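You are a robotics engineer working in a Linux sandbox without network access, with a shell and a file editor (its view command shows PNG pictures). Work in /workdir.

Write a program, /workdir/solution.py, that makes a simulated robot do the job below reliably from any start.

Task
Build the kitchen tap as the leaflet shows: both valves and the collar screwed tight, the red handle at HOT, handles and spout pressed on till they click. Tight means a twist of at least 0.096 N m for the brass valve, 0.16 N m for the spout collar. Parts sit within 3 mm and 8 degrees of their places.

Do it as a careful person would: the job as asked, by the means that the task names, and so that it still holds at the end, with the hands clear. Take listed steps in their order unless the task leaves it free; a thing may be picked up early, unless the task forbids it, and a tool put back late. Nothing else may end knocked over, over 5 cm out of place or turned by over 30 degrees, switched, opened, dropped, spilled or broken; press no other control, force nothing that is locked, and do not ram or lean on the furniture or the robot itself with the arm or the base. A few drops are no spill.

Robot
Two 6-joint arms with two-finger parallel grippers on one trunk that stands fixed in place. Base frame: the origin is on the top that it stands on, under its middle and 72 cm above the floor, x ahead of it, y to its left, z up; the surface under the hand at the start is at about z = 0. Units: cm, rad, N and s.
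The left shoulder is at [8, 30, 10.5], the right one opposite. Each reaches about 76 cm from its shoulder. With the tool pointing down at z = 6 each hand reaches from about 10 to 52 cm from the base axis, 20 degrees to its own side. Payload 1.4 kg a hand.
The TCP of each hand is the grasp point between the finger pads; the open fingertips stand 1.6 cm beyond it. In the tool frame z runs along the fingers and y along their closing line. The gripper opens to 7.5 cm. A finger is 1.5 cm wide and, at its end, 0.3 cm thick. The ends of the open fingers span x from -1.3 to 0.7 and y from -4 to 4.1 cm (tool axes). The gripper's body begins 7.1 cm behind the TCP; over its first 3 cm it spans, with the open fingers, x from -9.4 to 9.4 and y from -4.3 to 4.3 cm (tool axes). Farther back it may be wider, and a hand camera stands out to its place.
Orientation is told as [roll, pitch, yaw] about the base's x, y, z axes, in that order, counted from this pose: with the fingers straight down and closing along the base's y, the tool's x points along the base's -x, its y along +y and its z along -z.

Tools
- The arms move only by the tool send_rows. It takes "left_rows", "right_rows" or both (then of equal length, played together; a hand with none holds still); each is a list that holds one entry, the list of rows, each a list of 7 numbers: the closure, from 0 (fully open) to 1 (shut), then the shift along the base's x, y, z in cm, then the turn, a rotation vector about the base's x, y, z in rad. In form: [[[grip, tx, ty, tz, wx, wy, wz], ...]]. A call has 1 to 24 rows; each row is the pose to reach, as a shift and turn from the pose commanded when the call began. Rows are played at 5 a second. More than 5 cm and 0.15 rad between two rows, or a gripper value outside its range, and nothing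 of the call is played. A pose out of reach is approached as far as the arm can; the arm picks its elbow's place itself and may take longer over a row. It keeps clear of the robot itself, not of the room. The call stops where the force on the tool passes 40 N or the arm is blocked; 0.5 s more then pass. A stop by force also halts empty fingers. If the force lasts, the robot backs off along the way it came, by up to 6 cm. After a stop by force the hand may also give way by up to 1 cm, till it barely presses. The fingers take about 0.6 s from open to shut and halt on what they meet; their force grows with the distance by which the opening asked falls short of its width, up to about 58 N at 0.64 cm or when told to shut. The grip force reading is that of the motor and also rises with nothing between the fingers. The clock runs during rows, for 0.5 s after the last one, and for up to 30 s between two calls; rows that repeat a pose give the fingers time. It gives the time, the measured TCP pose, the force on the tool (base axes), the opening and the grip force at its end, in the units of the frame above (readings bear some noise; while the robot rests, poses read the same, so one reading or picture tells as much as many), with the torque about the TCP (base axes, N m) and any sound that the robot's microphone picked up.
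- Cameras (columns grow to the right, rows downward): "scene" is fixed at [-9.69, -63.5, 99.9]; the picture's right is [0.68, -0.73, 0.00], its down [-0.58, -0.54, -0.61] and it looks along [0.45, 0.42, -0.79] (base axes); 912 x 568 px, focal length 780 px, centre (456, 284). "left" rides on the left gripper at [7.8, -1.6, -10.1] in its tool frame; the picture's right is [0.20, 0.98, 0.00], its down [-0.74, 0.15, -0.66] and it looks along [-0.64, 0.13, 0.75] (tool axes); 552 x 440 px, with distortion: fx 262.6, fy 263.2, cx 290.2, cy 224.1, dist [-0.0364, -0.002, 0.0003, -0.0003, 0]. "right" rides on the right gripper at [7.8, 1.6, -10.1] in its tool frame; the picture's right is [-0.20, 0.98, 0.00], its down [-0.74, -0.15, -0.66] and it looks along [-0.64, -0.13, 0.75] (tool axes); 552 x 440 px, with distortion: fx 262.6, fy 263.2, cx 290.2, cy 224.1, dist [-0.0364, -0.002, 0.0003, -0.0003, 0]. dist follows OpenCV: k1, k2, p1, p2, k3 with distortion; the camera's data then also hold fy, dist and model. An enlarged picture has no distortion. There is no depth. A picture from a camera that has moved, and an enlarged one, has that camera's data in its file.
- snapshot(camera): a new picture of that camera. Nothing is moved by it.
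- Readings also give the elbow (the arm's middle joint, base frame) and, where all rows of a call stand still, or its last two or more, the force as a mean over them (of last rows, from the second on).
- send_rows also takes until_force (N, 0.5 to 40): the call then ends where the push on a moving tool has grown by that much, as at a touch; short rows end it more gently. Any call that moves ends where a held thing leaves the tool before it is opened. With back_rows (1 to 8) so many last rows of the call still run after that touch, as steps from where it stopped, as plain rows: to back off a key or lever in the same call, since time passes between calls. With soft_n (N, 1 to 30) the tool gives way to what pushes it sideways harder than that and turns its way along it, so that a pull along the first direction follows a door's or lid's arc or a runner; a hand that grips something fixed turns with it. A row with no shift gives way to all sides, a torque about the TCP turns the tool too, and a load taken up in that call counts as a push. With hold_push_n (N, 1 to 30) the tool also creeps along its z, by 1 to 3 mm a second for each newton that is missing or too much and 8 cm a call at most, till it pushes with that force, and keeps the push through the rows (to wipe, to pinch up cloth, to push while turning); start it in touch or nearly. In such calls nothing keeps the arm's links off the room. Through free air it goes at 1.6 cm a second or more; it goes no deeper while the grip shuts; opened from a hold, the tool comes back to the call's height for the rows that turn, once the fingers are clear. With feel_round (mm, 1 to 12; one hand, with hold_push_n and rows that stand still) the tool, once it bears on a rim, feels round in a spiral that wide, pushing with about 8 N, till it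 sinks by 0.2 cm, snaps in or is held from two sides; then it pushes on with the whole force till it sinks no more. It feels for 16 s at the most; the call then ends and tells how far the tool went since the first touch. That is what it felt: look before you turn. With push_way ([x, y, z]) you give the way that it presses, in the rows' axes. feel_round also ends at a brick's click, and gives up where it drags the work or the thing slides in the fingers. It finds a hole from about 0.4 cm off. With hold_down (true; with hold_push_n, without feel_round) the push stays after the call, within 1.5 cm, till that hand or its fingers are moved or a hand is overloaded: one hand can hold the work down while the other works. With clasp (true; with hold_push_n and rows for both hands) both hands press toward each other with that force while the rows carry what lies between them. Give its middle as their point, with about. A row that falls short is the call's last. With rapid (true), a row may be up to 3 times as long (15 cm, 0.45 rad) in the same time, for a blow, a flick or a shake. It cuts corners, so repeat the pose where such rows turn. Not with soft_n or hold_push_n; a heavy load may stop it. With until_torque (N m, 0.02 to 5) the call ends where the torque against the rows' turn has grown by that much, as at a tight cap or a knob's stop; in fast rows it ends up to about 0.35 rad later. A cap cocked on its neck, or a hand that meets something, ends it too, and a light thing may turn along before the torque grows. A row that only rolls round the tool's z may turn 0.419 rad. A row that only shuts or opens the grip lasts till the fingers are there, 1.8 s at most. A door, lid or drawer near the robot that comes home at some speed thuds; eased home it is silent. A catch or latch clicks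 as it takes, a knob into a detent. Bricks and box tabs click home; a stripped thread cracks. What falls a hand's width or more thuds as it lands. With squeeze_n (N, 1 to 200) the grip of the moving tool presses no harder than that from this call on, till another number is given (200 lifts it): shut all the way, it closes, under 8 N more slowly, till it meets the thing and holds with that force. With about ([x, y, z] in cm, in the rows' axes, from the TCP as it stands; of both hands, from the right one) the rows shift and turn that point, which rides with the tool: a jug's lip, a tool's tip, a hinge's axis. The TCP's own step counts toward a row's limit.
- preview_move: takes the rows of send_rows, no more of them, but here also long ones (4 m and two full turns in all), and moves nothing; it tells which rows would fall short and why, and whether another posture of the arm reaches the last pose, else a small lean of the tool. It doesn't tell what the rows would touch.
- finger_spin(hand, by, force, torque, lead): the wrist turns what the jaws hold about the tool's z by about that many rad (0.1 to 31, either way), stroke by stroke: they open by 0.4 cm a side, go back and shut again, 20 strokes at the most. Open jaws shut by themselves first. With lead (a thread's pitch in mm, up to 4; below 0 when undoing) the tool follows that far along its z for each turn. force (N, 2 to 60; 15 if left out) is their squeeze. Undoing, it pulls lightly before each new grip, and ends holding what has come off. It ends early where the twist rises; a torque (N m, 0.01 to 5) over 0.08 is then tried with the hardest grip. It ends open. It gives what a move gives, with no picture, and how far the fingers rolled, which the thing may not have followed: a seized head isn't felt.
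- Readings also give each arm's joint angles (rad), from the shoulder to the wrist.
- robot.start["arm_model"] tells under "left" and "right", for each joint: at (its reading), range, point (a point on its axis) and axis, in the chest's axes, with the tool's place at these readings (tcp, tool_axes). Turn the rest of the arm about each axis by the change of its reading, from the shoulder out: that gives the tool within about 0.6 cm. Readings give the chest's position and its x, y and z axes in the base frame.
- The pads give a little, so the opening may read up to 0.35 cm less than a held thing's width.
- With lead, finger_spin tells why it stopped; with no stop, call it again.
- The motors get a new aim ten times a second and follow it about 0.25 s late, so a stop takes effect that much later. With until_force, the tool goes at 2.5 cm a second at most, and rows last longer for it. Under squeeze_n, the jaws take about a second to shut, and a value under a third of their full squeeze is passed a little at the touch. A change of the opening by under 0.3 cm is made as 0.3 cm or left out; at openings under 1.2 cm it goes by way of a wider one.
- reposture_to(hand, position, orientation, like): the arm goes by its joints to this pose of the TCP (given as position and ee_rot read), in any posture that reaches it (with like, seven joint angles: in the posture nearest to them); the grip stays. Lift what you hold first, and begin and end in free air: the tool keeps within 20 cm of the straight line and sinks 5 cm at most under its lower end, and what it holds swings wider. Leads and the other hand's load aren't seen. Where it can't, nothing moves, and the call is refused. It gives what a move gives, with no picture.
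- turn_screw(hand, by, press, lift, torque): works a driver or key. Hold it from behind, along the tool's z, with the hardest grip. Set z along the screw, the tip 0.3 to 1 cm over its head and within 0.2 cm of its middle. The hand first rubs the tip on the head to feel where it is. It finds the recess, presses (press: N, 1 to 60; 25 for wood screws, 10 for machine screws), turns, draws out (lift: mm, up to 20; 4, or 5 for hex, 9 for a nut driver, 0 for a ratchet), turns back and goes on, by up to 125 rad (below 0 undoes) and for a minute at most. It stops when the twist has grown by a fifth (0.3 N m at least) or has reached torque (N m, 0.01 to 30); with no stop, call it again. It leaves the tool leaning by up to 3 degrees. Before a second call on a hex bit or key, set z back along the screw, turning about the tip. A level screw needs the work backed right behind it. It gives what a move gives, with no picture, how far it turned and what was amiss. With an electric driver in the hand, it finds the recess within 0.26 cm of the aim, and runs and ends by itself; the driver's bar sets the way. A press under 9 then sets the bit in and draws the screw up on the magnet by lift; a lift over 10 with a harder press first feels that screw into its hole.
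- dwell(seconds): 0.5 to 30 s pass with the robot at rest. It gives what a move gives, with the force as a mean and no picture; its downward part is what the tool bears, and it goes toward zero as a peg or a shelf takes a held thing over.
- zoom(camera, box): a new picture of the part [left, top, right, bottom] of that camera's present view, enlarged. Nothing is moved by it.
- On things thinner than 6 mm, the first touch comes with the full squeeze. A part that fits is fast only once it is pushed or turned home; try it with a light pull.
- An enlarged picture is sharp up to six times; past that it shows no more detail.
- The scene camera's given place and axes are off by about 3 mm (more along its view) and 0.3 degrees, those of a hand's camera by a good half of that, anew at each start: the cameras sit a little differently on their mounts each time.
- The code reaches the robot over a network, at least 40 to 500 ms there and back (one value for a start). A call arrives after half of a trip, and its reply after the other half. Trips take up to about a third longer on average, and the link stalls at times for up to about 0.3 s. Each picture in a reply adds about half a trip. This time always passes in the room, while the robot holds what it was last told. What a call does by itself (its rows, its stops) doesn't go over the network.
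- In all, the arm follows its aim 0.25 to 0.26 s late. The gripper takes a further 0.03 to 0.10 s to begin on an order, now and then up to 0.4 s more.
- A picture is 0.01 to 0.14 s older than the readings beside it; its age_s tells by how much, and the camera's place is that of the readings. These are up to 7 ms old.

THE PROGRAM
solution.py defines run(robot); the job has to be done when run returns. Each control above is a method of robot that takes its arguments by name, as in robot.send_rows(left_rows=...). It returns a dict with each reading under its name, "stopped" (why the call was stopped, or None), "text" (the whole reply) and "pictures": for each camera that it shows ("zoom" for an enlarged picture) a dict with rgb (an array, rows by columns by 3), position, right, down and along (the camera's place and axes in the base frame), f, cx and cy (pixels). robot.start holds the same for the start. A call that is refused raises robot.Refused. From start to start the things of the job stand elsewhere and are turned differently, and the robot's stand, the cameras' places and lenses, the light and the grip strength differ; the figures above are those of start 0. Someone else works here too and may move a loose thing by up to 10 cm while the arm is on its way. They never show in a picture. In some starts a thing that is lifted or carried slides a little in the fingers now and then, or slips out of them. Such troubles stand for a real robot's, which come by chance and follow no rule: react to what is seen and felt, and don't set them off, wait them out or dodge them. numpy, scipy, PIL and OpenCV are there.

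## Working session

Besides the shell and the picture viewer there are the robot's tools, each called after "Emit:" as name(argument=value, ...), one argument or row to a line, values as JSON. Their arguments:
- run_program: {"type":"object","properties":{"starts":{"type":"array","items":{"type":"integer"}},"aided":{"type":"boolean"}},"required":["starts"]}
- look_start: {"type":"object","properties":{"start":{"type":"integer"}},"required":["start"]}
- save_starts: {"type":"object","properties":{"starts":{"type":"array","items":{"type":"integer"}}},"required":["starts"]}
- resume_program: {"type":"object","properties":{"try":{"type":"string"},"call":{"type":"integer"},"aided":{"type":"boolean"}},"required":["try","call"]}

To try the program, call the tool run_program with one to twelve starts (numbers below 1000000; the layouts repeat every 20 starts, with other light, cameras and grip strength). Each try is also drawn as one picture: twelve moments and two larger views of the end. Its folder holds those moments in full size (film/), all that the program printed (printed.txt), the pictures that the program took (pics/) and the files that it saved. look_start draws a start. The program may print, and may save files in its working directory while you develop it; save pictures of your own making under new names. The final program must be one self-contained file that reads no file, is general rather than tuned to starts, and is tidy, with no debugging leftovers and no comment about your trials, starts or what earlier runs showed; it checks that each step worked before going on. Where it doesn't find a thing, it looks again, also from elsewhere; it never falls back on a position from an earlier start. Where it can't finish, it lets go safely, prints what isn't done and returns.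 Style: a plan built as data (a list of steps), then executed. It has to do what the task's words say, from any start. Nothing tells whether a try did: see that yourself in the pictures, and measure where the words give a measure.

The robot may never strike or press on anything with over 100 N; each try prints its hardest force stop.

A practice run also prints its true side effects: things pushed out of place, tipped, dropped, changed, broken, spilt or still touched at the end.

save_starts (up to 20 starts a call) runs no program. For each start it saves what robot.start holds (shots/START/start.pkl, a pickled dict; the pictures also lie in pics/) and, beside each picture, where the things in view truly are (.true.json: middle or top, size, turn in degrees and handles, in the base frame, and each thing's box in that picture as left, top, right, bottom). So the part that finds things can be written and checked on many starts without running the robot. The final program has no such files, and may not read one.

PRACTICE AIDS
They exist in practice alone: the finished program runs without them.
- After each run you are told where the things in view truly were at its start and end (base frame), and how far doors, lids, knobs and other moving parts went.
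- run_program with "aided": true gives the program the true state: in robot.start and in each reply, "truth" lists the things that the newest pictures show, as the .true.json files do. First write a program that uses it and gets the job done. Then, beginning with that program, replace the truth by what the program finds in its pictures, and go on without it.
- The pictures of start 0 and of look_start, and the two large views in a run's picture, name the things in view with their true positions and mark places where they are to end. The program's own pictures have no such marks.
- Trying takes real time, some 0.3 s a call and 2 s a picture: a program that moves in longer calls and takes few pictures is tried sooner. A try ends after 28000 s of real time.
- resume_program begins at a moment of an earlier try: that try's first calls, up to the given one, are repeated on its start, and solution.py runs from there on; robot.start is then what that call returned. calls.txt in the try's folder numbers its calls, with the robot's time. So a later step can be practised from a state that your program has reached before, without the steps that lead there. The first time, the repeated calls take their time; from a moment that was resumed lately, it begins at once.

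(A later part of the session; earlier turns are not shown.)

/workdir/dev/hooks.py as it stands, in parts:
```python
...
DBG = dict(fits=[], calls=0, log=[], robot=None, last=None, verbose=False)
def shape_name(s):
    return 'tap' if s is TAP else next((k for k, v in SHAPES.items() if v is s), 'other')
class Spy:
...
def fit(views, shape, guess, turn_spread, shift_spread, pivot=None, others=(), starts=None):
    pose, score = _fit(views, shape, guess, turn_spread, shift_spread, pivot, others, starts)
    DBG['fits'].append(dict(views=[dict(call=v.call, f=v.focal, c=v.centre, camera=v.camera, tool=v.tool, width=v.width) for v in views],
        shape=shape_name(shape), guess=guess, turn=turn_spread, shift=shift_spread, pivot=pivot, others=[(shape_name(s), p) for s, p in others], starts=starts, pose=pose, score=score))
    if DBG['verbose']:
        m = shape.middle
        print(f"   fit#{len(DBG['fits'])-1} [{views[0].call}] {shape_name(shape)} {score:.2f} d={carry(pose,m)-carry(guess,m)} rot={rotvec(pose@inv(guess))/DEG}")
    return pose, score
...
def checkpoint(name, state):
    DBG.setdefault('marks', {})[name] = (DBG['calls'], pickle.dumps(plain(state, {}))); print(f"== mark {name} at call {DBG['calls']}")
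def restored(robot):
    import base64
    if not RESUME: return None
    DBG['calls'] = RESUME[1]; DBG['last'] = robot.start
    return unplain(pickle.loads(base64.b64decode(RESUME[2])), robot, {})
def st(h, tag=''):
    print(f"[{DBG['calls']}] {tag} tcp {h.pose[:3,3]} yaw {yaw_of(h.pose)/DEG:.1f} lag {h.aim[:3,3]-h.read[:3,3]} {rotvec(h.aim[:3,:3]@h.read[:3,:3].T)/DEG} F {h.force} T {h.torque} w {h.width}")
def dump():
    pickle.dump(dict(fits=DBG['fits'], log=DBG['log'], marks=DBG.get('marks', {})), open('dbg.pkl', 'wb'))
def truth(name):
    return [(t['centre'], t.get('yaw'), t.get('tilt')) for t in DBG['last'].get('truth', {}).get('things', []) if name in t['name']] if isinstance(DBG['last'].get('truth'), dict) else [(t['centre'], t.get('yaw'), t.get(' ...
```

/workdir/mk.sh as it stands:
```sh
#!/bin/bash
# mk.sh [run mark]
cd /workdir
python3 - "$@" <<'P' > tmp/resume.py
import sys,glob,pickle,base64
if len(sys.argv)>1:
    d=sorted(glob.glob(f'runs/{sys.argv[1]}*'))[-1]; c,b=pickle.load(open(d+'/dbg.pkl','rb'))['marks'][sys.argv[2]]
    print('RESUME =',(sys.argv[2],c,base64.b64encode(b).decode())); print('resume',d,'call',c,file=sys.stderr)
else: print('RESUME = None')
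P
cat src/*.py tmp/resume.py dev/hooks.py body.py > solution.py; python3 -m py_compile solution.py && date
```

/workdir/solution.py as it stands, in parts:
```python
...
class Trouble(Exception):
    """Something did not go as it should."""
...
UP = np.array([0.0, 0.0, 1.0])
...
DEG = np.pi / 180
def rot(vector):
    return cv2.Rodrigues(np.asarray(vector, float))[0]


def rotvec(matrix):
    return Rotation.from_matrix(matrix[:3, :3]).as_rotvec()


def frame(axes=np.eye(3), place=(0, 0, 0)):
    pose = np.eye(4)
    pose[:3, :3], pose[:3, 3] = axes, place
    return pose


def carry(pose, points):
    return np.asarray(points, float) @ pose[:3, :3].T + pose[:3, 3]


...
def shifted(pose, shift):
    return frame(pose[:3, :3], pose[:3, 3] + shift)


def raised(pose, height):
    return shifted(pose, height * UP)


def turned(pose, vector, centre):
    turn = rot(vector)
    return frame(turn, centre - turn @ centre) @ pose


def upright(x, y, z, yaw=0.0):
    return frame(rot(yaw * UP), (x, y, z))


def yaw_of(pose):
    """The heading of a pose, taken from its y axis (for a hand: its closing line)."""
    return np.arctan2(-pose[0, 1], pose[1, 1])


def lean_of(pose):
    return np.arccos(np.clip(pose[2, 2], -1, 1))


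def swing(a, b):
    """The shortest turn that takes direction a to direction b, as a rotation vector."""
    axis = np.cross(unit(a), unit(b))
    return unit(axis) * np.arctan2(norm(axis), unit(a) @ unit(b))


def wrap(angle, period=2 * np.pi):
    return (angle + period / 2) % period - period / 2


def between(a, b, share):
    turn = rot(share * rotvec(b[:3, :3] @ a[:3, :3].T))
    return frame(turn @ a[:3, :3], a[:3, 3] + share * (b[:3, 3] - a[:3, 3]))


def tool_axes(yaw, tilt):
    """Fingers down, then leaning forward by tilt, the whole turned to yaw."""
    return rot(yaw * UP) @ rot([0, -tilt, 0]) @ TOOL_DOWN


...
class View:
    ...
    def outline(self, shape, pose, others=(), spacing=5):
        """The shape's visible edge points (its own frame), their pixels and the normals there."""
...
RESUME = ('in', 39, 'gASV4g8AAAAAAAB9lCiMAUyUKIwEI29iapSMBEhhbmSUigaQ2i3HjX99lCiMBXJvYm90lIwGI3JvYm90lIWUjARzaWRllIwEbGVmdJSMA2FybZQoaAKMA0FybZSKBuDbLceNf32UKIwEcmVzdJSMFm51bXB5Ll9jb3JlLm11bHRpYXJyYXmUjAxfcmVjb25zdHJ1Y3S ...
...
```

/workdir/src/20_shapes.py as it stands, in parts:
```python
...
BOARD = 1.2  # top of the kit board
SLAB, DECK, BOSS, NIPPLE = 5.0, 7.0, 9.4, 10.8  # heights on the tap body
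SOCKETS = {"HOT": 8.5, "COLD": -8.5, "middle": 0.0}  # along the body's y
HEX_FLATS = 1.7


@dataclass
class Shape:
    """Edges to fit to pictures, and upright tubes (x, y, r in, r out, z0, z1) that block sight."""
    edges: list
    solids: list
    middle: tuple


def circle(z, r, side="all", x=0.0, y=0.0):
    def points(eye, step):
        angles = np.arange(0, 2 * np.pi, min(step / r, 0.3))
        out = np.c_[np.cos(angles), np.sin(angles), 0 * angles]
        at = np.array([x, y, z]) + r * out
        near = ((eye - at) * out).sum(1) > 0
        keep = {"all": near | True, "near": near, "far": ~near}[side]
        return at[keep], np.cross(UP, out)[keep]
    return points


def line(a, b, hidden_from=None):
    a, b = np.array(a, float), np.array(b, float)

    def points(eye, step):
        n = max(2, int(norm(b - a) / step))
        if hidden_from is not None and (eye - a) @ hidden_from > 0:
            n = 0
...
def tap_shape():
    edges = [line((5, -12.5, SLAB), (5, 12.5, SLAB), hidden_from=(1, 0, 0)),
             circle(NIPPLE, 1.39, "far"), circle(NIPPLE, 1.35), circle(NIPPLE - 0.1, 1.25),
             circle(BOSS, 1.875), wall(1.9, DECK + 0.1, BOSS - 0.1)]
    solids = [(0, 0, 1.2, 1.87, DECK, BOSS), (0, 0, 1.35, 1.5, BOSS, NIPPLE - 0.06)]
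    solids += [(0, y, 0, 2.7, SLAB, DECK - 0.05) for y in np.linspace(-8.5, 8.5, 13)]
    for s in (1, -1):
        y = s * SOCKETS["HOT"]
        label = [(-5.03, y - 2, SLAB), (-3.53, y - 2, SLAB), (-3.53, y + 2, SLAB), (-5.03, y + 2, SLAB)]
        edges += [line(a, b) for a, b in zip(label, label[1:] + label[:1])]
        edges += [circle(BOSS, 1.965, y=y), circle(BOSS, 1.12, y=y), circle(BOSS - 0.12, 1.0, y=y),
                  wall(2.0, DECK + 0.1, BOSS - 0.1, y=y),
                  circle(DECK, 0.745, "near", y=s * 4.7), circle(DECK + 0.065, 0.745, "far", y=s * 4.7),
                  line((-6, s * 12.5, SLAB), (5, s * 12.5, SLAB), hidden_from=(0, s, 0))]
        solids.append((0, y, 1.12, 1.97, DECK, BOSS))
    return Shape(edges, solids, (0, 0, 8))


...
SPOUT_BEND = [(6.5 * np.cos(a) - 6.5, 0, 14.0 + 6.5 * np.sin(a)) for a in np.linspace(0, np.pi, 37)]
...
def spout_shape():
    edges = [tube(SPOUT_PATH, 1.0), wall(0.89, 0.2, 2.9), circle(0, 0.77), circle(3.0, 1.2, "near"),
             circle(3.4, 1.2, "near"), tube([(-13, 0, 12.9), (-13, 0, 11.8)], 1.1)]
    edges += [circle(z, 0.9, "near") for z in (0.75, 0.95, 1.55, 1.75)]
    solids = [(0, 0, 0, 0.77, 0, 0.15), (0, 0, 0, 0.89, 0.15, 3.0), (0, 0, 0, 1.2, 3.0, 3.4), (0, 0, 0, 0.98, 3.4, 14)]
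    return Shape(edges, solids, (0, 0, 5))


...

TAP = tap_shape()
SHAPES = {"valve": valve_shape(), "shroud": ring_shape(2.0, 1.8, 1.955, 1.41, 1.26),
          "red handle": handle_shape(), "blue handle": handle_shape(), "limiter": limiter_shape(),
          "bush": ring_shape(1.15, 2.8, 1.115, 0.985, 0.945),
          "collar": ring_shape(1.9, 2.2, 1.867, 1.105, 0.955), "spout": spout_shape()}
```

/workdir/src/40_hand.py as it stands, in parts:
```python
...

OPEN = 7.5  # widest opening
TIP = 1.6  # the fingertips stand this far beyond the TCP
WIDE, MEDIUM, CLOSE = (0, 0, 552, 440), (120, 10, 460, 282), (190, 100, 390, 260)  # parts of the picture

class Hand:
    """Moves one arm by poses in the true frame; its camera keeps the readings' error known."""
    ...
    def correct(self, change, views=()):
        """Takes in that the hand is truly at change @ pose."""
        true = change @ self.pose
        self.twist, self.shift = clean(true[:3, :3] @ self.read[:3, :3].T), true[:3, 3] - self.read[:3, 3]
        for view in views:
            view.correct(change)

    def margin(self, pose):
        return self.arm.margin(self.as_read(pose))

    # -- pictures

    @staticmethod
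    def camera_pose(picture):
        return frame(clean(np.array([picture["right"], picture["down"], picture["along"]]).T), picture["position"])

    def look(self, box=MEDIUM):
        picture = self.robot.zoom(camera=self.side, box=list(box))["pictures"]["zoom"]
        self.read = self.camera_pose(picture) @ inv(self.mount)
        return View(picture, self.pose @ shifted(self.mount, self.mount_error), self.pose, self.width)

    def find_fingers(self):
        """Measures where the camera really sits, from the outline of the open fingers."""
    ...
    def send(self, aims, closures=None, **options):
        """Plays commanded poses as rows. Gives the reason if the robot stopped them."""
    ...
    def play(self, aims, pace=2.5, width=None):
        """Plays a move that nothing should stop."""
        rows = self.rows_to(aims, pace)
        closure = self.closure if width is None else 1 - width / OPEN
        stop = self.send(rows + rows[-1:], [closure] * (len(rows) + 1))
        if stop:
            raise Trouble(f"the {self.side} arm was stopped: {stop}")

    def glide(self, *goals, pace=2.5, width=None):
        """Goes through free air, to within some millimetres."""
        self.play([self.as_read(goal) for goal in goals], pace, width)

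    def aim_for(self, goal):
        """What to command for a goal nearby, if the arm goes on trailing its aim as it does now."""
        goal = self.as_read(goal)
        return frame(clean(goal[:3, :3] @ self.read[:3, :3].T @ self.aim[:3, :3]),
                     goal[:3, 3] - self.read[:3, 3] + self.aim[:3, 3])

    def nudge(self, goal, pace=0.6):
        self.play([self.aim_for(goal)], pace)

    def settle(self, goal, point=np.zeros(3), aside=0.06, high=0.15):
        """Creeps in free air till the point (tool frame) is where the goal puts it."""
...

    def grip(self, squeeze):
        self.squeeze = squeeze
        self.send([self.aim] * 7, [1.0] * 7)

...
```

```bash
cd /workdir && python3 - <<'E'
s=open('src/20_shapes.py').read()
s=s.replace('''    edges: list
    solids: list
    middle: tuple
''','''    edges: list
    solids: list
    middle: tuple

    def joined(self, other, pose):
        """This shape with another one standing on it."""
        def moved(edge):
            def points(eye, step):
                at, ways = edge(carry(inv(pose), eye), step)
                return carry(pose, at), ways @ pose[:3, :3].T
            return points
        x0, y0, z = pose[:3, 3]
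        solids = [(x + x0, y + y0, inner, outer, z0 + z, z1 + z) for x, y, inner, outer, z0, z1 in other.solids]
        return Shape(self.edges + [moved(edge) for edge in other.edges], self.solids + solids, self.middle)

    def gap(self, points):
        """The least distance of the points (own frame) from the shape."""
        x, y, _, outer, z0, z1 = np.array(self.solids, float).T[:, :, None]
        aside = np.hypot(points[:, 0] - x, points[:, 1] - y) - outer
        beyond = np.maximum(z0 - points[:, 2], points[:, 2] - z1)
        return (np.hypot(aside.clip(0), beyond.clip(0)) + np.maximum(aside, beyond).clip(max=0)).min()
''')
s=s.replace('''    for s in (1, -1):
        y = s * SOCKETS["HOT"]
''','''    solids += [(x, y, 0, 2.0, BOARD, SLAB - 0.05) for x in (-4, -0.5, 3) for y in np.linspace(-10.5, 10.5, 9)]
    for s in (1, -1):
        y = s * SOCKETS["HOT"]
''')
s=s.replace('''    return Shape(edges, solids, (0, 0, 5))
''','''    solids += [(x, 0, 0, 0.75, z - 0.6, z + 0.6) for x, _, z in SPOUT_BEND[2::2] + [(-13, 0, 12.6)]]
    return Shape(edges, solids, (0, 0, 5))
''')
s=s.replace('''TAP = tap_shape()''','''def gripper_points(width):
    """Points on the outside of the fingers, the gripper's body and its camera, in the tool's frame."""
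    points = []
    for z in np.linspace(TIP, -4.6, 9):
        thickness = np.interp(z, (-3.5, -1, TIP), (1.5, 0.65, 0.3))
        back = np.interp(z, (-4.6, -0.5, TIP), (-10, -2.4, -0.6))
        points += [(x, s * (width / 2 + y), z) for x in np.linspace(back, 0.7, 6) for y in (0, thickness) for s in (1, -1)]
    points += [(x, y, z) for x in np.linspace(-9.4, 9.4, 13) for y in np.linspace(-4.3, 4.3, 5) for z in (-7.1, -10, -13)]
    return np.array(points)


TAP = tap_shape()''')
s=s.replace("HEX_FLATS = 1.7\n","HEX_FLATS = 1.7\nOPEN = 7.5  # widest opening of the fingers\nTIP = 1.6  # the fingertips stand this far beyond the TCP\n")
open('src/20_shapes.py','w').write(s)
s=open('src/40_hand.py').read()
s=s.replace("OPEN = 7.5  # widest opening\nTIP = 1.6  # the fingertips stand this far beyond the TCP\n","")
s=s.replace('''    # -- pictures
''','''    def within_reach(self, pose):
        """The pose, leaning outward about the fingertips as far as the wrist needs it."""
        axis = rot(self.arm.bearing(pose[:3, 3]) * UP) @ (0, -1, 0)
        for lean in np.arange(0, 50, 3) * DEG:
            leaning = turned(pose, lean * axis, carry(pose, TIP * UP))
            if self.margin(leaning) > 0.03:
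                return leaning
        return pose

    @property
    def lag(self):
        """How far the commanded pose is ahead of the hand: shift, and turn about the vertical."""
        return np.r_[self.aim[:3, 3] - self.read[:3, 3], rotvec(self.aim[:3, :3] @ self.read[:3, :3].T)[2]]

    # -- pictures
''')
s=s.replace('''    def grip(self, squeeze):''','''    def relax(self):
        """Stops pushing."""
        self.play([self.read])

    def grip(self, squeeze):''')
open('src/40_hand.py','w').write(s)
E
cat > src/50_job.py <<'E'


# ---------------------------------------------------------------- the job

@dataclass(frozen=True)
class Handling:
    """How a kind of part is held and where it goes. Heights on the tap are those of its foot."""
    width: float  # between the fingers
    height: float
    tips: float  # the fingertips reach down to this height on the part
    squeeze: float
    mouth: float  # here it meets the first thing on its way down
    let_go: float  # here it is let go
    home: float  # here it ends


HANDLING = {
    "valve": Handling(HEX_FLATS, 5.4, 2.65, 25, BOSS, 8.15, 7.4),
    "shroud": Handling(4.0, 1.8, 0.6, 20, 12.8, BOSS, BOSS),
    "red handle": Handling(4.1, 3.05, 1.0, 25, 12.8, 11.4, 11.4),
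    "blue handle": Handling(4.1, 3.05, 1.0, 25, 12.8, 11.4, 11.4),
    "limiter": Handling(2.2, 1.2, 0.5, 15, NIPPLE, NIPPLE - 0.4, 6.8),
    "bush": Handling(2.3, 2.8, 1.7, 15, NIPPLE, NIPPLE - 1.5, 8.0),
    "collar": Handling(3.8, 2.2, 0.8, 25, NIPPLE, 9.4, 9.4),
}


@dataclass(eq=False)
class Part:
    kind: str
    pose: np.ndarray
    socket: str = None  # where it has been built in

    @property
    def shape(self):
        return SHAPES[self.kind]


def grasp_pose(kind, pose, yaw, tilt):
    """The hand's pose for holding a part that stands at this pose."""
    axes = tool_axes(yaw, tilt)
    tips = pose[:3, 3] + rot(yaw * UP) @ (0.5 * np.sin(tilt), 0, HANDLING[kind].tips + 0.7 * np.sin(tilt))
    return frame(axes, tips - TIP * axes[:, 2])


def grasp_yaws(kind, pose, bearing):
    """The headings from which a part can be gripped, round the arm's own bearing."""
    if kind == "valve":
        nearest = bearing + wrap(yaw_of(pose) + 30 * DEG - bearing, 60 * DEG)
        return nearest + np.array([-60, 0, 60]) * DEG
    return bearing + np.arange(-75, 76, 15) * DEG


def stood_up(shape, pose):
    return upright(*(carry(pose, shape.middle) - shape.middle), yaw_of(pose))


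class Job:
    """What is known of the bench, and the skills that the plan is made of."""

    def __init__(self, robot):
        self.hands = [Hand(robot, "left"), Hand(robot, "right")]
        self.tap = None
        self.parts = []

    # -- what stands where

    def seat(self, socket, height, yaw=0.0):
        return self.tap @ upright(0, SOCKETS[socket], height, yaw)

    def assembly(self, but=None):
        """The shape of the tap as far as it is built."""
        shape = TAP
        for part in self.parts:
            if part.socket and part is not but and part.kind != "limiter":
                shape = shape.joined(part.shape, inv(self.tap) @ part.pose)
        return shape

    def things(self, but=None):
        return [(TAP, self.tap)] + [(part.shape, part.pose) for part in self.parts if part is not but]

    def clearance(self, pose, width, but=None):
        points = carry(pose, gripper_points(width))
        gaps = [shape.gap(carry(inv(at), points)) for shape, at in self.things(but)]
        return min(*gaps, points[:, 2].min() - BOARD + 1.0)

    # -- seeing

    def anchor(self, hand, box=MEDIUM, part=None, turn=1.5 * DEG, shift=0.3):
        """Finds out where the hand truly is, from the tap body in its picture."""
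        view = hand.look(box)
        others = [(p.shape, p.pose if p is not part or hand.hold is None else hand.pose @ hand.hold)
                  for p in self.parts if not p.socket or p is part]
        shape = self.assembly(but=part)
        if len(view.outline(shape, self.tap, others)[0]) < 80:
            return False
        pose, score = fit([view], shape, self.tap, turn, shift, hand.pose[:3, 3], others)
        if score > 0.4:
            hand.correct(self.tap @ inv(pose), [view])
        return score > 0.4

    def close_view(self, hand, point):
        """An enlarged picture round a point."""
        seen = carry(inv(hand.pose @ hand.mount), point)
        u, v = np.clip(np.array([290, 224]) + 263 * seen[:2] / max(seen[2], 1), (100, 80), (452, 360))
        return hand.look((int(u) - 100, int(v) - 80, int(u) + 100, int(v) + 80))

    def locate(self, hand, part, shift=0.3):
        """Fits a standing part anew. Tells whether it is there."""
        view = self.close_view(hand, carry(part.pose, part.shape.middle))
        turns = (0, 20, 40) if part.kind == "valve" else (0,)
        starts = [turned(part.pose, a * DEG * UP, part.pose[:3, 3]) for a in turns]
        spread = np.array([1.2, 1.2, 20]) * DEG
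        pose, score = fit([view], part.shape, part.pose, spread, shift, others=self.things(part), starts=starts)
        if score > 0.35:
            part.pose = stood_up(part.shape, pose)
        return score > 0.35

    def check_hold(self, hand, part):
        """Makes sure that the part is in the fingers, and measures how it sits there."""
        if hand.width < HANDLING[part.kind].width - 0.4:
            raise Trouble(f"the {part.kind} is not in the fingers")
        guess = hand.pose @ hand.hold
        pose, score = fit([hand.look(CLOSE)], part.shape, guess, 1.5 * DEG, 0.15, others=self.things(part))
        if score > 0.35:
            hand.hold = inv(hand.pose) @ pose

    # -- planning and travelling

    def best_yaw(self, hand, part, poses, tilt, yaws, width):
        """The cheapest of these headings for holding the part at all these poses, and its cost."""
        bearing = hand.arm.bearing(poses[0][:3, 3])
        best = None, np.inf
        for yaw in sorted(yaws, key=lambda yaw: abs(yaw - bearing)):
            cost = abs(yaw - bearing) / (90 * DEG)
            if cost < best[1]:
                grasps = [grasp_pose(part.kind, pose, yaw, tilt) for pose in poses]
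                cost += 40 * max(0, 0.1 - min(map(hand.margin, grasps)))
                cost += 3 * max(0, 1.5 - min(self.clearance(grasp, width, part) for grasp in grasps))
                best = min(best, (yaw, cost), key=lambda option: option[1])
        return best

    def plan_carry(self, part, socket):
        """The hand, its tilt and its headings at both ends for taking a part to a socket."""
        how = HANDLING[part.kind]
        source = [part.pose, raised(part.pose, how.height - how.tips + 1.5)]
        target = [self.seat(socket, how.let_go), self.seat(socket, how.mouth + 1.0)]
        options = []
        for hand in self.hands:
            for tilt in np.arange(12, 50, 4) * DEG:
                yaws = grasp_yaws(part.kind, part.pose, hand.arm.bearing(part.pose[:3, 3]))
                pick, cost = self.best_yaw(hand, part, source, tilt, yaws, how.width + 2.2)
                yaws = grasp_yaws("any", None, hand.arm.bearing(target[0][:3, 3]))
                place, more = self.best_yaw(hand, part, target, tilt, yaws, how.width + 1.4)
                options.append((cost + more + tilt / (15 * DEG), hand, tilt, pick, place))
                if cost + more < 0.4:
                    break
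        return min(options, key=lambda option: option[0])[1:]

    def travel(self, hand, goal, part=None, width=None):
        """Goes up, over everything and down to the goal."""
        start = hand.pose
        load = np.zeros((0, 3)) if part is None else carry(hand.hold, [(0, 0, 0)])
        way = [between(start, goal, share) for share in np.linspace(0, 1, 9)]
        lifts = []
        for pose in way:
            lift = 0.0
            while lift < 25 and (self.clearance(raised(pose, lift), max(hand.width, width or 0), part) < 2.0 or
                                 any(shape.gap(carry(inv(at) @ raised(pose, lift), load)) < 3.0
                                     for shape, at in self.things(part) if len(load))):
                lift += 1.0
            lifts.append(pose[2, 3] + lift)
        top = max(lifts[1:-1])
        way = [hand.within_reach(raised(pose, max(0, top - pose[2, 3]))) for pose in way]
        hand.glide(*way, pace=3.0)
        hand.glide(goal, pace=1.5, width=width)

    def park(self, hand):
        side = np.sign(hand.arm.base[1])
        goal = frame(tool_axes(side * 25 * DEG, 20 * DEG), (*hand.arm.base + (20, side * 9), 20))
        if norm(hand.pose[:3, 3] - goal[:3, 3]) > 3:
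            self.travel(hand, goal)

    def call_up(self, hand):
        """Makes room for this hand."""
        for other in self.hands:
            if other is not hand:
                self.park(other)

    # -- taking and putting

    def take(self, hand, part, yaw, tilt):
        how = HANDLING[part.kind]

        def grasp():
            heading = yaw if part.kind != "valve" else grasp_yaws(part.kind, part.pose, yaw)[1]
            return grasp_pose(part.kind, part.pose, heading, tilt)

        self.travel(hand, raised(grasp(), how.height - how.tips + 1.8), width=how.width + 2.2)
        self.anchor(hand, WIDE, turn=3 * DEG, shift=0.5)
        if not self.locate(hand, part, 0.6):
            raise Trouble(f"the {part.kind} is not where it was")
        hand.settle(raised(grasp(), how.height - how.tips + 0.6), TIP * UP, 0.25, 0.6)
        hand.nudge(raised(grasp(), 0.7))
        for _ in range(2):
            if not self.locate(hand, part):
                raise Trouble(f"the {part.kind} is not where it was")
            hand.settle(grasp(), TIP * UP, 0.08, 0.1)
        hand.hold = inv(hand.pose) @ part.pose
        hand.grip(how.squeeze)
        self.check_hold(hand, part)
        hand.nudge(raised(hand.pose, 2.5))

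    def line_up(self, hand, part, goal):
        """Brings the held part's foot to a pose over its socket."""
        for round_, height in enumerate((0.5, 0.0, 0.0)):
            if not self.anchor(hand, part=part, turn=(1 if round_ else 2.5) * DEG, shift=0.3 if round_ else 0.5):
                raise Trouble("the tap body is not seen")
            if round_ == 0:
                self.check_hold(hand, part)
            aim = frame(rot(swing((hand.pose @ hand.hold)[:3, 2], UP)) @ (hand.pose @ hand.hold)[:3, :3], goal[:3, 3])
            hand.settle(raised(aim, height) @ inv(hand.hold), hand.hold[:3, 3], 0.05 if round_ else 0.2, 0.25)

    def lower(self, hand, goal):
        """Lets the held part down to the goal. Gives how far above it the part came to a stop."""
        for _ in range(30):
            miss = goal[:3, 3] - (hand.pose @ hand.hold)[:3, 3]
            if miss[2] > -0.08 or hand.lag[2] < -0.95:
                break
            hand.nudge(shifted(hand.pose, (*np.clip(0.7 * miss[:2], -0.1, 0.1), max(miss[2] - 0.08, -0.4))))
            st(hand, f"lower {(hand.pose @ hand.hold)[:3, 3] - goal[:3, 3]}")
        return -miss[2]

    def put(self, kind, socket):
        how = HANDLING[kind]
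        loose = [part for part in self.parts if part.kind == kind and not part.socket]
        part = min(loose, key=lambda part: norm(part.pose[:3, 3] - self.seat(socket, 0)[:3, 3]))
        hand, tilt, pick, place = self.plan_carry(part, socket)
        print("plan", kind, socket, hand.side, np.array([tilt, pick, place]) / DEG)
        self.call_up(hand)
        self.take(hand, part, pick, tilt)
        st(hand, f"took {near(hand.pose @ hand.hold, kind)}")
        above = self.seat(socket, how.mouth + 0.4)
        self.travel(hand, grasp_pose(kind, raised(above, 1.3), place, tilt), part)
        self.line_up(hand, part, above)
        st(hand, f"lined {near(hand.pose @ hand.hold, kind)}")
        short = self.lower(hand, self.seat(socket, how.let_go))
        hand.relax()
        hand.spread(hand.width + 1.4)
        part.pose, part.socket, hand.hold = stood_up(part.shape, hand.pose @ hand.hold), socket, None
        self.locate(hand, part)
        st(hand, f"put short {short:.2f} {near(part.pose, kind)}")
        if kind in ("limiter", "bush", "shroud"):
            part.pose = self.seat(socket, how.home)
        hand.nudge(raised(hand.pose, how.height - how.tips + 1.5), pace=1.0)

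    # -- screwing

    def built(self, kind, socket):
        return next(part for part in self.parts if (part.kind, part.socket) == (kind, socket))

    def nearest_hand(self, point):
        return min(self.hands, key=lambda hand: norm(point[:2] - hand.arm.base))

    def screw(self, kind, socket, pitch, torque):
        how, part = HANDLING[kind], self.built(kind, socket)
        hand, tilt, width = self.nearest_hand(part.pose[:3, 3]), 15 * DEG, how.width + 1.7
        bearing = hand.arm.bearing(part.pose[:3, 3])
        self.call_up(hand)
        self.travel(hand, raised(grasp_pose(kind, part.pose, bearing, tilt), how.height - how.tips + 1.0), width=width)
        self.anchor(hand, part=part, turn=2 * DEG)
        self.locate(hand, part)
        hand.settle(raised(grasp_pose(kind, part.pose, bearing, tilt), 0.5), TIP * UP, 0.2, 0.3)
        turned_by = 0.0
        for stroke in range(40):
            if stroke % 3 == 0:
                self.locate(hand, part)
                print("   ", near(part.pose, kind))
            first = grasp_yaws("valve", part.pose, bearing + 50 * DEG)[1] if kind == "valve" else bearing + 55 * DEG
            back = np.linspace(yaw_of(hand.pose), first, 17)[1:]
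            hand.play([hand.aim_for(grasp_pose(kind, part.pose, yaw, tilt)) for yaw in back])
            hand.settle(grasp_pose(kind, part.pose, first, tilt), TIP * UP, 0.15, 0.15)
            hand.grip(how.squeeze)
            axis = carry(hand.aim @ inv(hand.pose), part.pose[:3, 3])
            before = hand.pose
            rows = [raised(turned(hand.aim, -a * UP, axis), -pitch * a / (2 * np.pi)) for a in np.arange(1, 17) * 7.5 * DEG]
            stop = hand.send(rows, until_torque=0.15)
            angle = wrap(yaw_of(before) - yaw_of(hand.pose))
            turned_by += angle
            part.pose = raised(turned(part.pose, -angle * UP, part.pose[:3, 3]), -pitch * angle / (2 * np.pi))
            st(hand, f"stroke {stroke} {turned_by / DEG:.0f}")
            if stop:
                break
            hand.spread(width)
        hand.grip(200)
        for _ in range(20):
            hand.play([turned(hand.aim, -1.2 * DEG * UP, axis)])
            st(hand, f"tighten {near(part.pose, kind)}")
            if -hand.lag[3] * 10 > torque:
                break
        hand.spread(width)
        self.locate(hand, part)
        st(hand, f"tight {near(part.pose, kind)}")
        part.pose = self.seat(socket, how.home, yaw_of(inv(self.tap) @ part.pose))
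        hand.nudge(raised(hand.pose, how.height - how.tips + 1.5), pace=1.0)
E
cat >> dev/hooks.py <<'E'
def near(pose, kind):
    h = dict(spout=0).get(kind, None)
    c = carry(pose, [0, 0, HANDLING[kind].height / 2]) if kind != 'spout' else carry(pose, [-6.45, 0, 10.75])
    key = {'valve': 'brass', 'red handle': 'red tap', 'blue handle': 'blue tap', 'spout': 'swan'}.get(kind, kind)
    ts = truth(key) or DBG.get('lasttruth', {}).get(key, [])
    if not ts: return f"est {c} lean {lean_of(pose)/DEG:.1f}"
    t = min(ts, key=lambda t: norm(t[0] - c))
    return f"est {c} lean {lean_of(pose)/DEG:.1f} true {t}"
E
sed -i "s/    return 'tap' if s is TAP else next((k for k, v in SHAPES.items() if v is s), 'other')/    return 'tap' if s.middle == TAP.middle else next((k for k, v in SHAPES.items() if v is s), 'other')/" dev/hooks.py
cat > body.py <<'E'
def stub_survey(job):
    job.tap=upright(36.5,-4,0)
    for k,x,y in [('valve',35.5,13),('valve',42.8,13),('red handle',42.5,19.7),('blue handle',38.3,25.7),('shroud',24,-26.8),('shroud',27.5,-33.2),('limiter',25,-13),('bush',25,-5.5),('collar',25,2)]:
        job.parts.append(Part(k,upright(x,y,1.2)))
    job.parts.append(Part('spout',frame(np.array([[0,0,1],[1,0,0],[0,1,0.]]),(22.45,-20.5,3.4))))
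    for h in job.hands: print(h.find_fingers(),h.mount_error)
STEPS=[('put','valve','COLD'),('screw','valve','COLD',.18,.4),('put','valve','HOT'),('screw','valve','HOT',.18,.4),
 ('put','shroud','HOT'),('put','shroud','COLD'),('put','red handle','HOT'),('put','blue handle','COLD')]
def run(robot):
    robot=Spy(robot); DBG['verbose']=True
    try:
        job=restored(robot); first=int(RESUME[0]) if job else 0
        if not job: job=Job(robot); stub_survey(job)
        for i,s in list(enumerate(STEPS))[first:]:
            checkpoint(str(i),job); getattr(job,s[0])(*s[1:])
        checkpoint(str(len(STEPS)),job)
    finally: dump()
E
./mk.sh; cat > tmp/p.py <<'E'
import pickle,time
exec(open('/workdir/solution.py').read())
S=pickle.load(open('/workdir/shots/5/start.pkl','rb'))
class Rb: start=S
job=Job(Rb); Hand.find_fingers=lambda s:0; stub_survey(job)
for kind,socket in [('valve','COLD'),('valve','HOT'),('shroud','HOT'),('shroud','COLD'),('red handle','HOT'),('blue handle','COLD'),('limiter','middle'),('bush','middle'),('collar','middle')]:
    t=time.time(); part=min([p for p in job.parts if p.kind==kind and not p.socket],key=lambda part: norm(part.pose[:3, 3] - job.seat(socket, 0)[:3, 3]))
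    h,tilt,a,b=job.plan_carry(part,socket); print(kind,socket,part.pose[:2,3],h.side,np.array([tilt,a,b])/DEG,round(time.time()-t,1))
    part.socket=socket; part.pose=job.seat(socket,HANDLING[kind].home)
E
python3 tmp/p.py
```

```text
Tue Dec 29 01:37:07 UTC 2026
0 [0. 0. 0.]
0 [0. 0. 0.]
valve COLD [35.5 13. ] left [ 28.   -30.   -54.32] 1.1
valve HOT [42.8 13. ] left [ 12.   -30.   -39.89] 0.7
shroud HOT [ 24.  -26.8] right [20.   10.04 48.49] 2.7
shroud COLD [ 27.5 -33.2] right [12.   -8.48 29.82] 3.8
red handle HOT [42.5 19.7] left [ 12.   -15.76 -39.89] 1.9
blue handle COLD [38.3 25.7] left [ 32.    -7.6  -54.32] 2.7
limiter middle [ 25. -13.] left [ 16.   -66.14 -48.1 ] 1.3
bush middle [25.  -5.5] right [12.   52.17 40.42] 1.2
collar middle [25.  2.] right [12.   89.27 40.42] 1.3
```

Emit:
run_program(
  starts=[5],
  aided=true,
)

```text
start 5: the program crashed; ended at 638 s after 311 calls; force stops 0; side effects: none; picture: runs/011_start5/film.png
truly, at the start (base frame, cm): valve shroud middle [24.0, -26.8, 2.1], turned -90.0 degrees; flow limiter middle [25.0, -13.0, 1.8], turned -90.0 degrees; spout bush middle [25.0, -5.5, 2.6], turned -90.0 degrees; brass valve middle [35.5, 13.0, 3.9], turned -90.0 degrees; red tap handle middle [42.5, 19.7, 2.7], turned -90.0 degrees; brass valve middle [42.8, 13.0, 3.9], turned -90.0 degrees; blue tap handle middle [38.3, 25.7, 2.7], turned -90.0 degrees; spout collar middle [25.0, 2.0, 2.3], turned -90.0 degrees; swan neck spout middle [33.2, -27.0, 3.4], turned -125.0 degrees; tap leaflet middle [58.6, -43.6, 13.3], turned -93.0 degrees; tap body middle [36.5, -4.0, 6.0], turned -90.0 degrees; tap kit board middle [32.5, -4.0, 1.4], turned -90.0 degrees; vice jaw middle [41.4, 64.0, 9.3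], slid to -0.2 (shut -0.2, open 5.5); worktop end piece middle [72.0, 45.0, 19.4], turned 0.0 degrees; vice handle middle [29.3, 64.0, 5.7], turned to 0.0 degrees (shut 0.0, open 4900.0); orange t-shirt middle [7.7, -59.7, 4.4], its own corners (two of the hem, then the upper outer ends) [[-1.7, -60.5, 0.3], [8.7, -57.9, 0.2], [-0.4, -72.6, 1.2], [0.8, -53.8, 0.1]], the middle of its top edge [18.7, -62.9, 0.5], 12% lying open
truly, at the end (base frame, cm): valve shroud middle [24.0, -26.8, 2.1], turned -90.0 degrees; valve shroud middle [27.5, -33.2, 2.1], turned -90.0 degrees; flow limiter middle [25.0, -13.0, 1.8], turned -90.0 degrees; spout bush middle [25.0, -5.5, 2.6], turned -90.0 degrees; brass valve middle [36.4, -12.5, 10.1], turned -114.0 degrees; red tap handle middle [42.5, 19.7, 2.7], turned -90.0 degrees; brass valve middle [36.4, 4.5, 10.1], turned -100.0 degrees; blue tap handle middle [38.3, 25.7, 2.7], turned -90.0 degrees; spout collar middle [25.0, 2.0, 2.3], turned -90.0 degrees; swan neck spout middle [33.2, -27.0, 3.4], turned -124.0 degrees; tap kit board middle [32.5, -4.0, 1.4], turned -90.0 degrees; tap body middle [36.4, -4.0, 6.0], turned -90.0 degrees; vice handle middle [29.3, 64.0, 5.7], turned to 0.0 degrees (shut 0.0, open 4900.0); vice jaw middle [41.4, 64.0, 9.3], slid to -0.2 (shut -0.2, open 5.5); orange t-shirt middle [7.7, -59.7, 4.4], its own corners (two of the hem, then the upper outer ends) [[-1.7, -60.5, 0.3], [8.7, -57.9, 0.2], [-0.4, -72.6, 1.2], [0.8, -53.8, 0.1]], the middle of its top edge [18.7, -62.9, 0.5], 12% lying open; tap leaflet middle [58.6, -43.6, 13.3], turned -93.0 degrees
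truly, parts that move: vice jaw slides from -2 (shut) to 55 (open) mm: -2 at the start, -2 to -2 on the way, -2 at the end; vice handle turns from 0 (shut) to 4900 (open) degrees: 0 at the start, 0 to 0 on the way, 0 at the end
ght hand out of reach, approached as far as the arm can: row 1 (row 1: the arm would meet the robot's body; short by 0.6 cm and 0.0 rad)"]
   [301] send_rows: None ["right hand out of reach, approached as far as the arm can: row 1 (row 1: the arm would meet the robot's body; short by 0.5 cm and 0.0 rad)"]
   [302] send_rows: None ["right hand out of reach, approached as far as the arm can: row 1 (row 1: the arm would meet the robot's body; short by 0.6 cm and 0.0 rad)"]
   fit#38 [303] shroud 0.71 d=[ 0.01 -0.    0.  ] rot=[0.61 2.6  2.44]
   [304] send_rows: None ["right hand out of reach, approached as far as the arm can: row 1 (row 1: the arm would meet the robot's body; short by 0.6 cm and 0.0 rad)"]
   [305] send_rows: None ["right hand out of reach, approached as far as the arm can: row 1 (row 1: the arm would meet the robot's body; short by 0.6 cm and 0.0 rad)"]
   [306] send_rows: None ["right hand out of reach, approached as far as the arm can: row 1 (row 1: the arm would meet the robot's body; short by 0.6 cm and 0.0 rad)"]
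   [307] send_rows: None ["right hand out of reach, approached as far as the arm can: row 1 (row 1: the arm would meet the robot's body; short by 0.5 cm and 0.0 rad)"]
   [308] send_rows: None ["right hand out of reach, approached as far as the arm can: row 1 (row 1: the arm would meet the robot's body; short by 0.6 cm and 0.0 rad)"]
   [309] send_rows: None ["right hand out of reach, approached as far as the arm can: row 1 (row 1: the arm would meet the robot's body; short by 0.5 cm and 0.0 rad)"]
   [310] send_rows: None ["right hand out of reach, approached as far as the arm can: row 1 (row 1: the arm would meet the robot's body; short by 0.5 cm and 0.0 rad)"]
Traceback (most recent call last):
  File "solution.py", line 1052, in run
    checkpoint(str(i),job); getattr(job,s[0])(*s[1:])
                            ~~~~~~~~~~~~~~~~~^^^^^^^^
  File "solution.py", line 897, in put
    self.take(hand, part, pick, tilt)
    ~~~~~~~~~^^^^^^^^^^^^^^^^^^^^^^^^
  File "solution.py", line 867, in take
    self.check_hold(hand, part)
    ~~~~~~~~~~~~~~~^^^^^^^^^^^^
  File "solution.py", line 778, in check_hold
    raise Trouble(f"the {part.kind} is not in the fingers")
<run_path>.Trouble: the shroud is not in the fingers
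```

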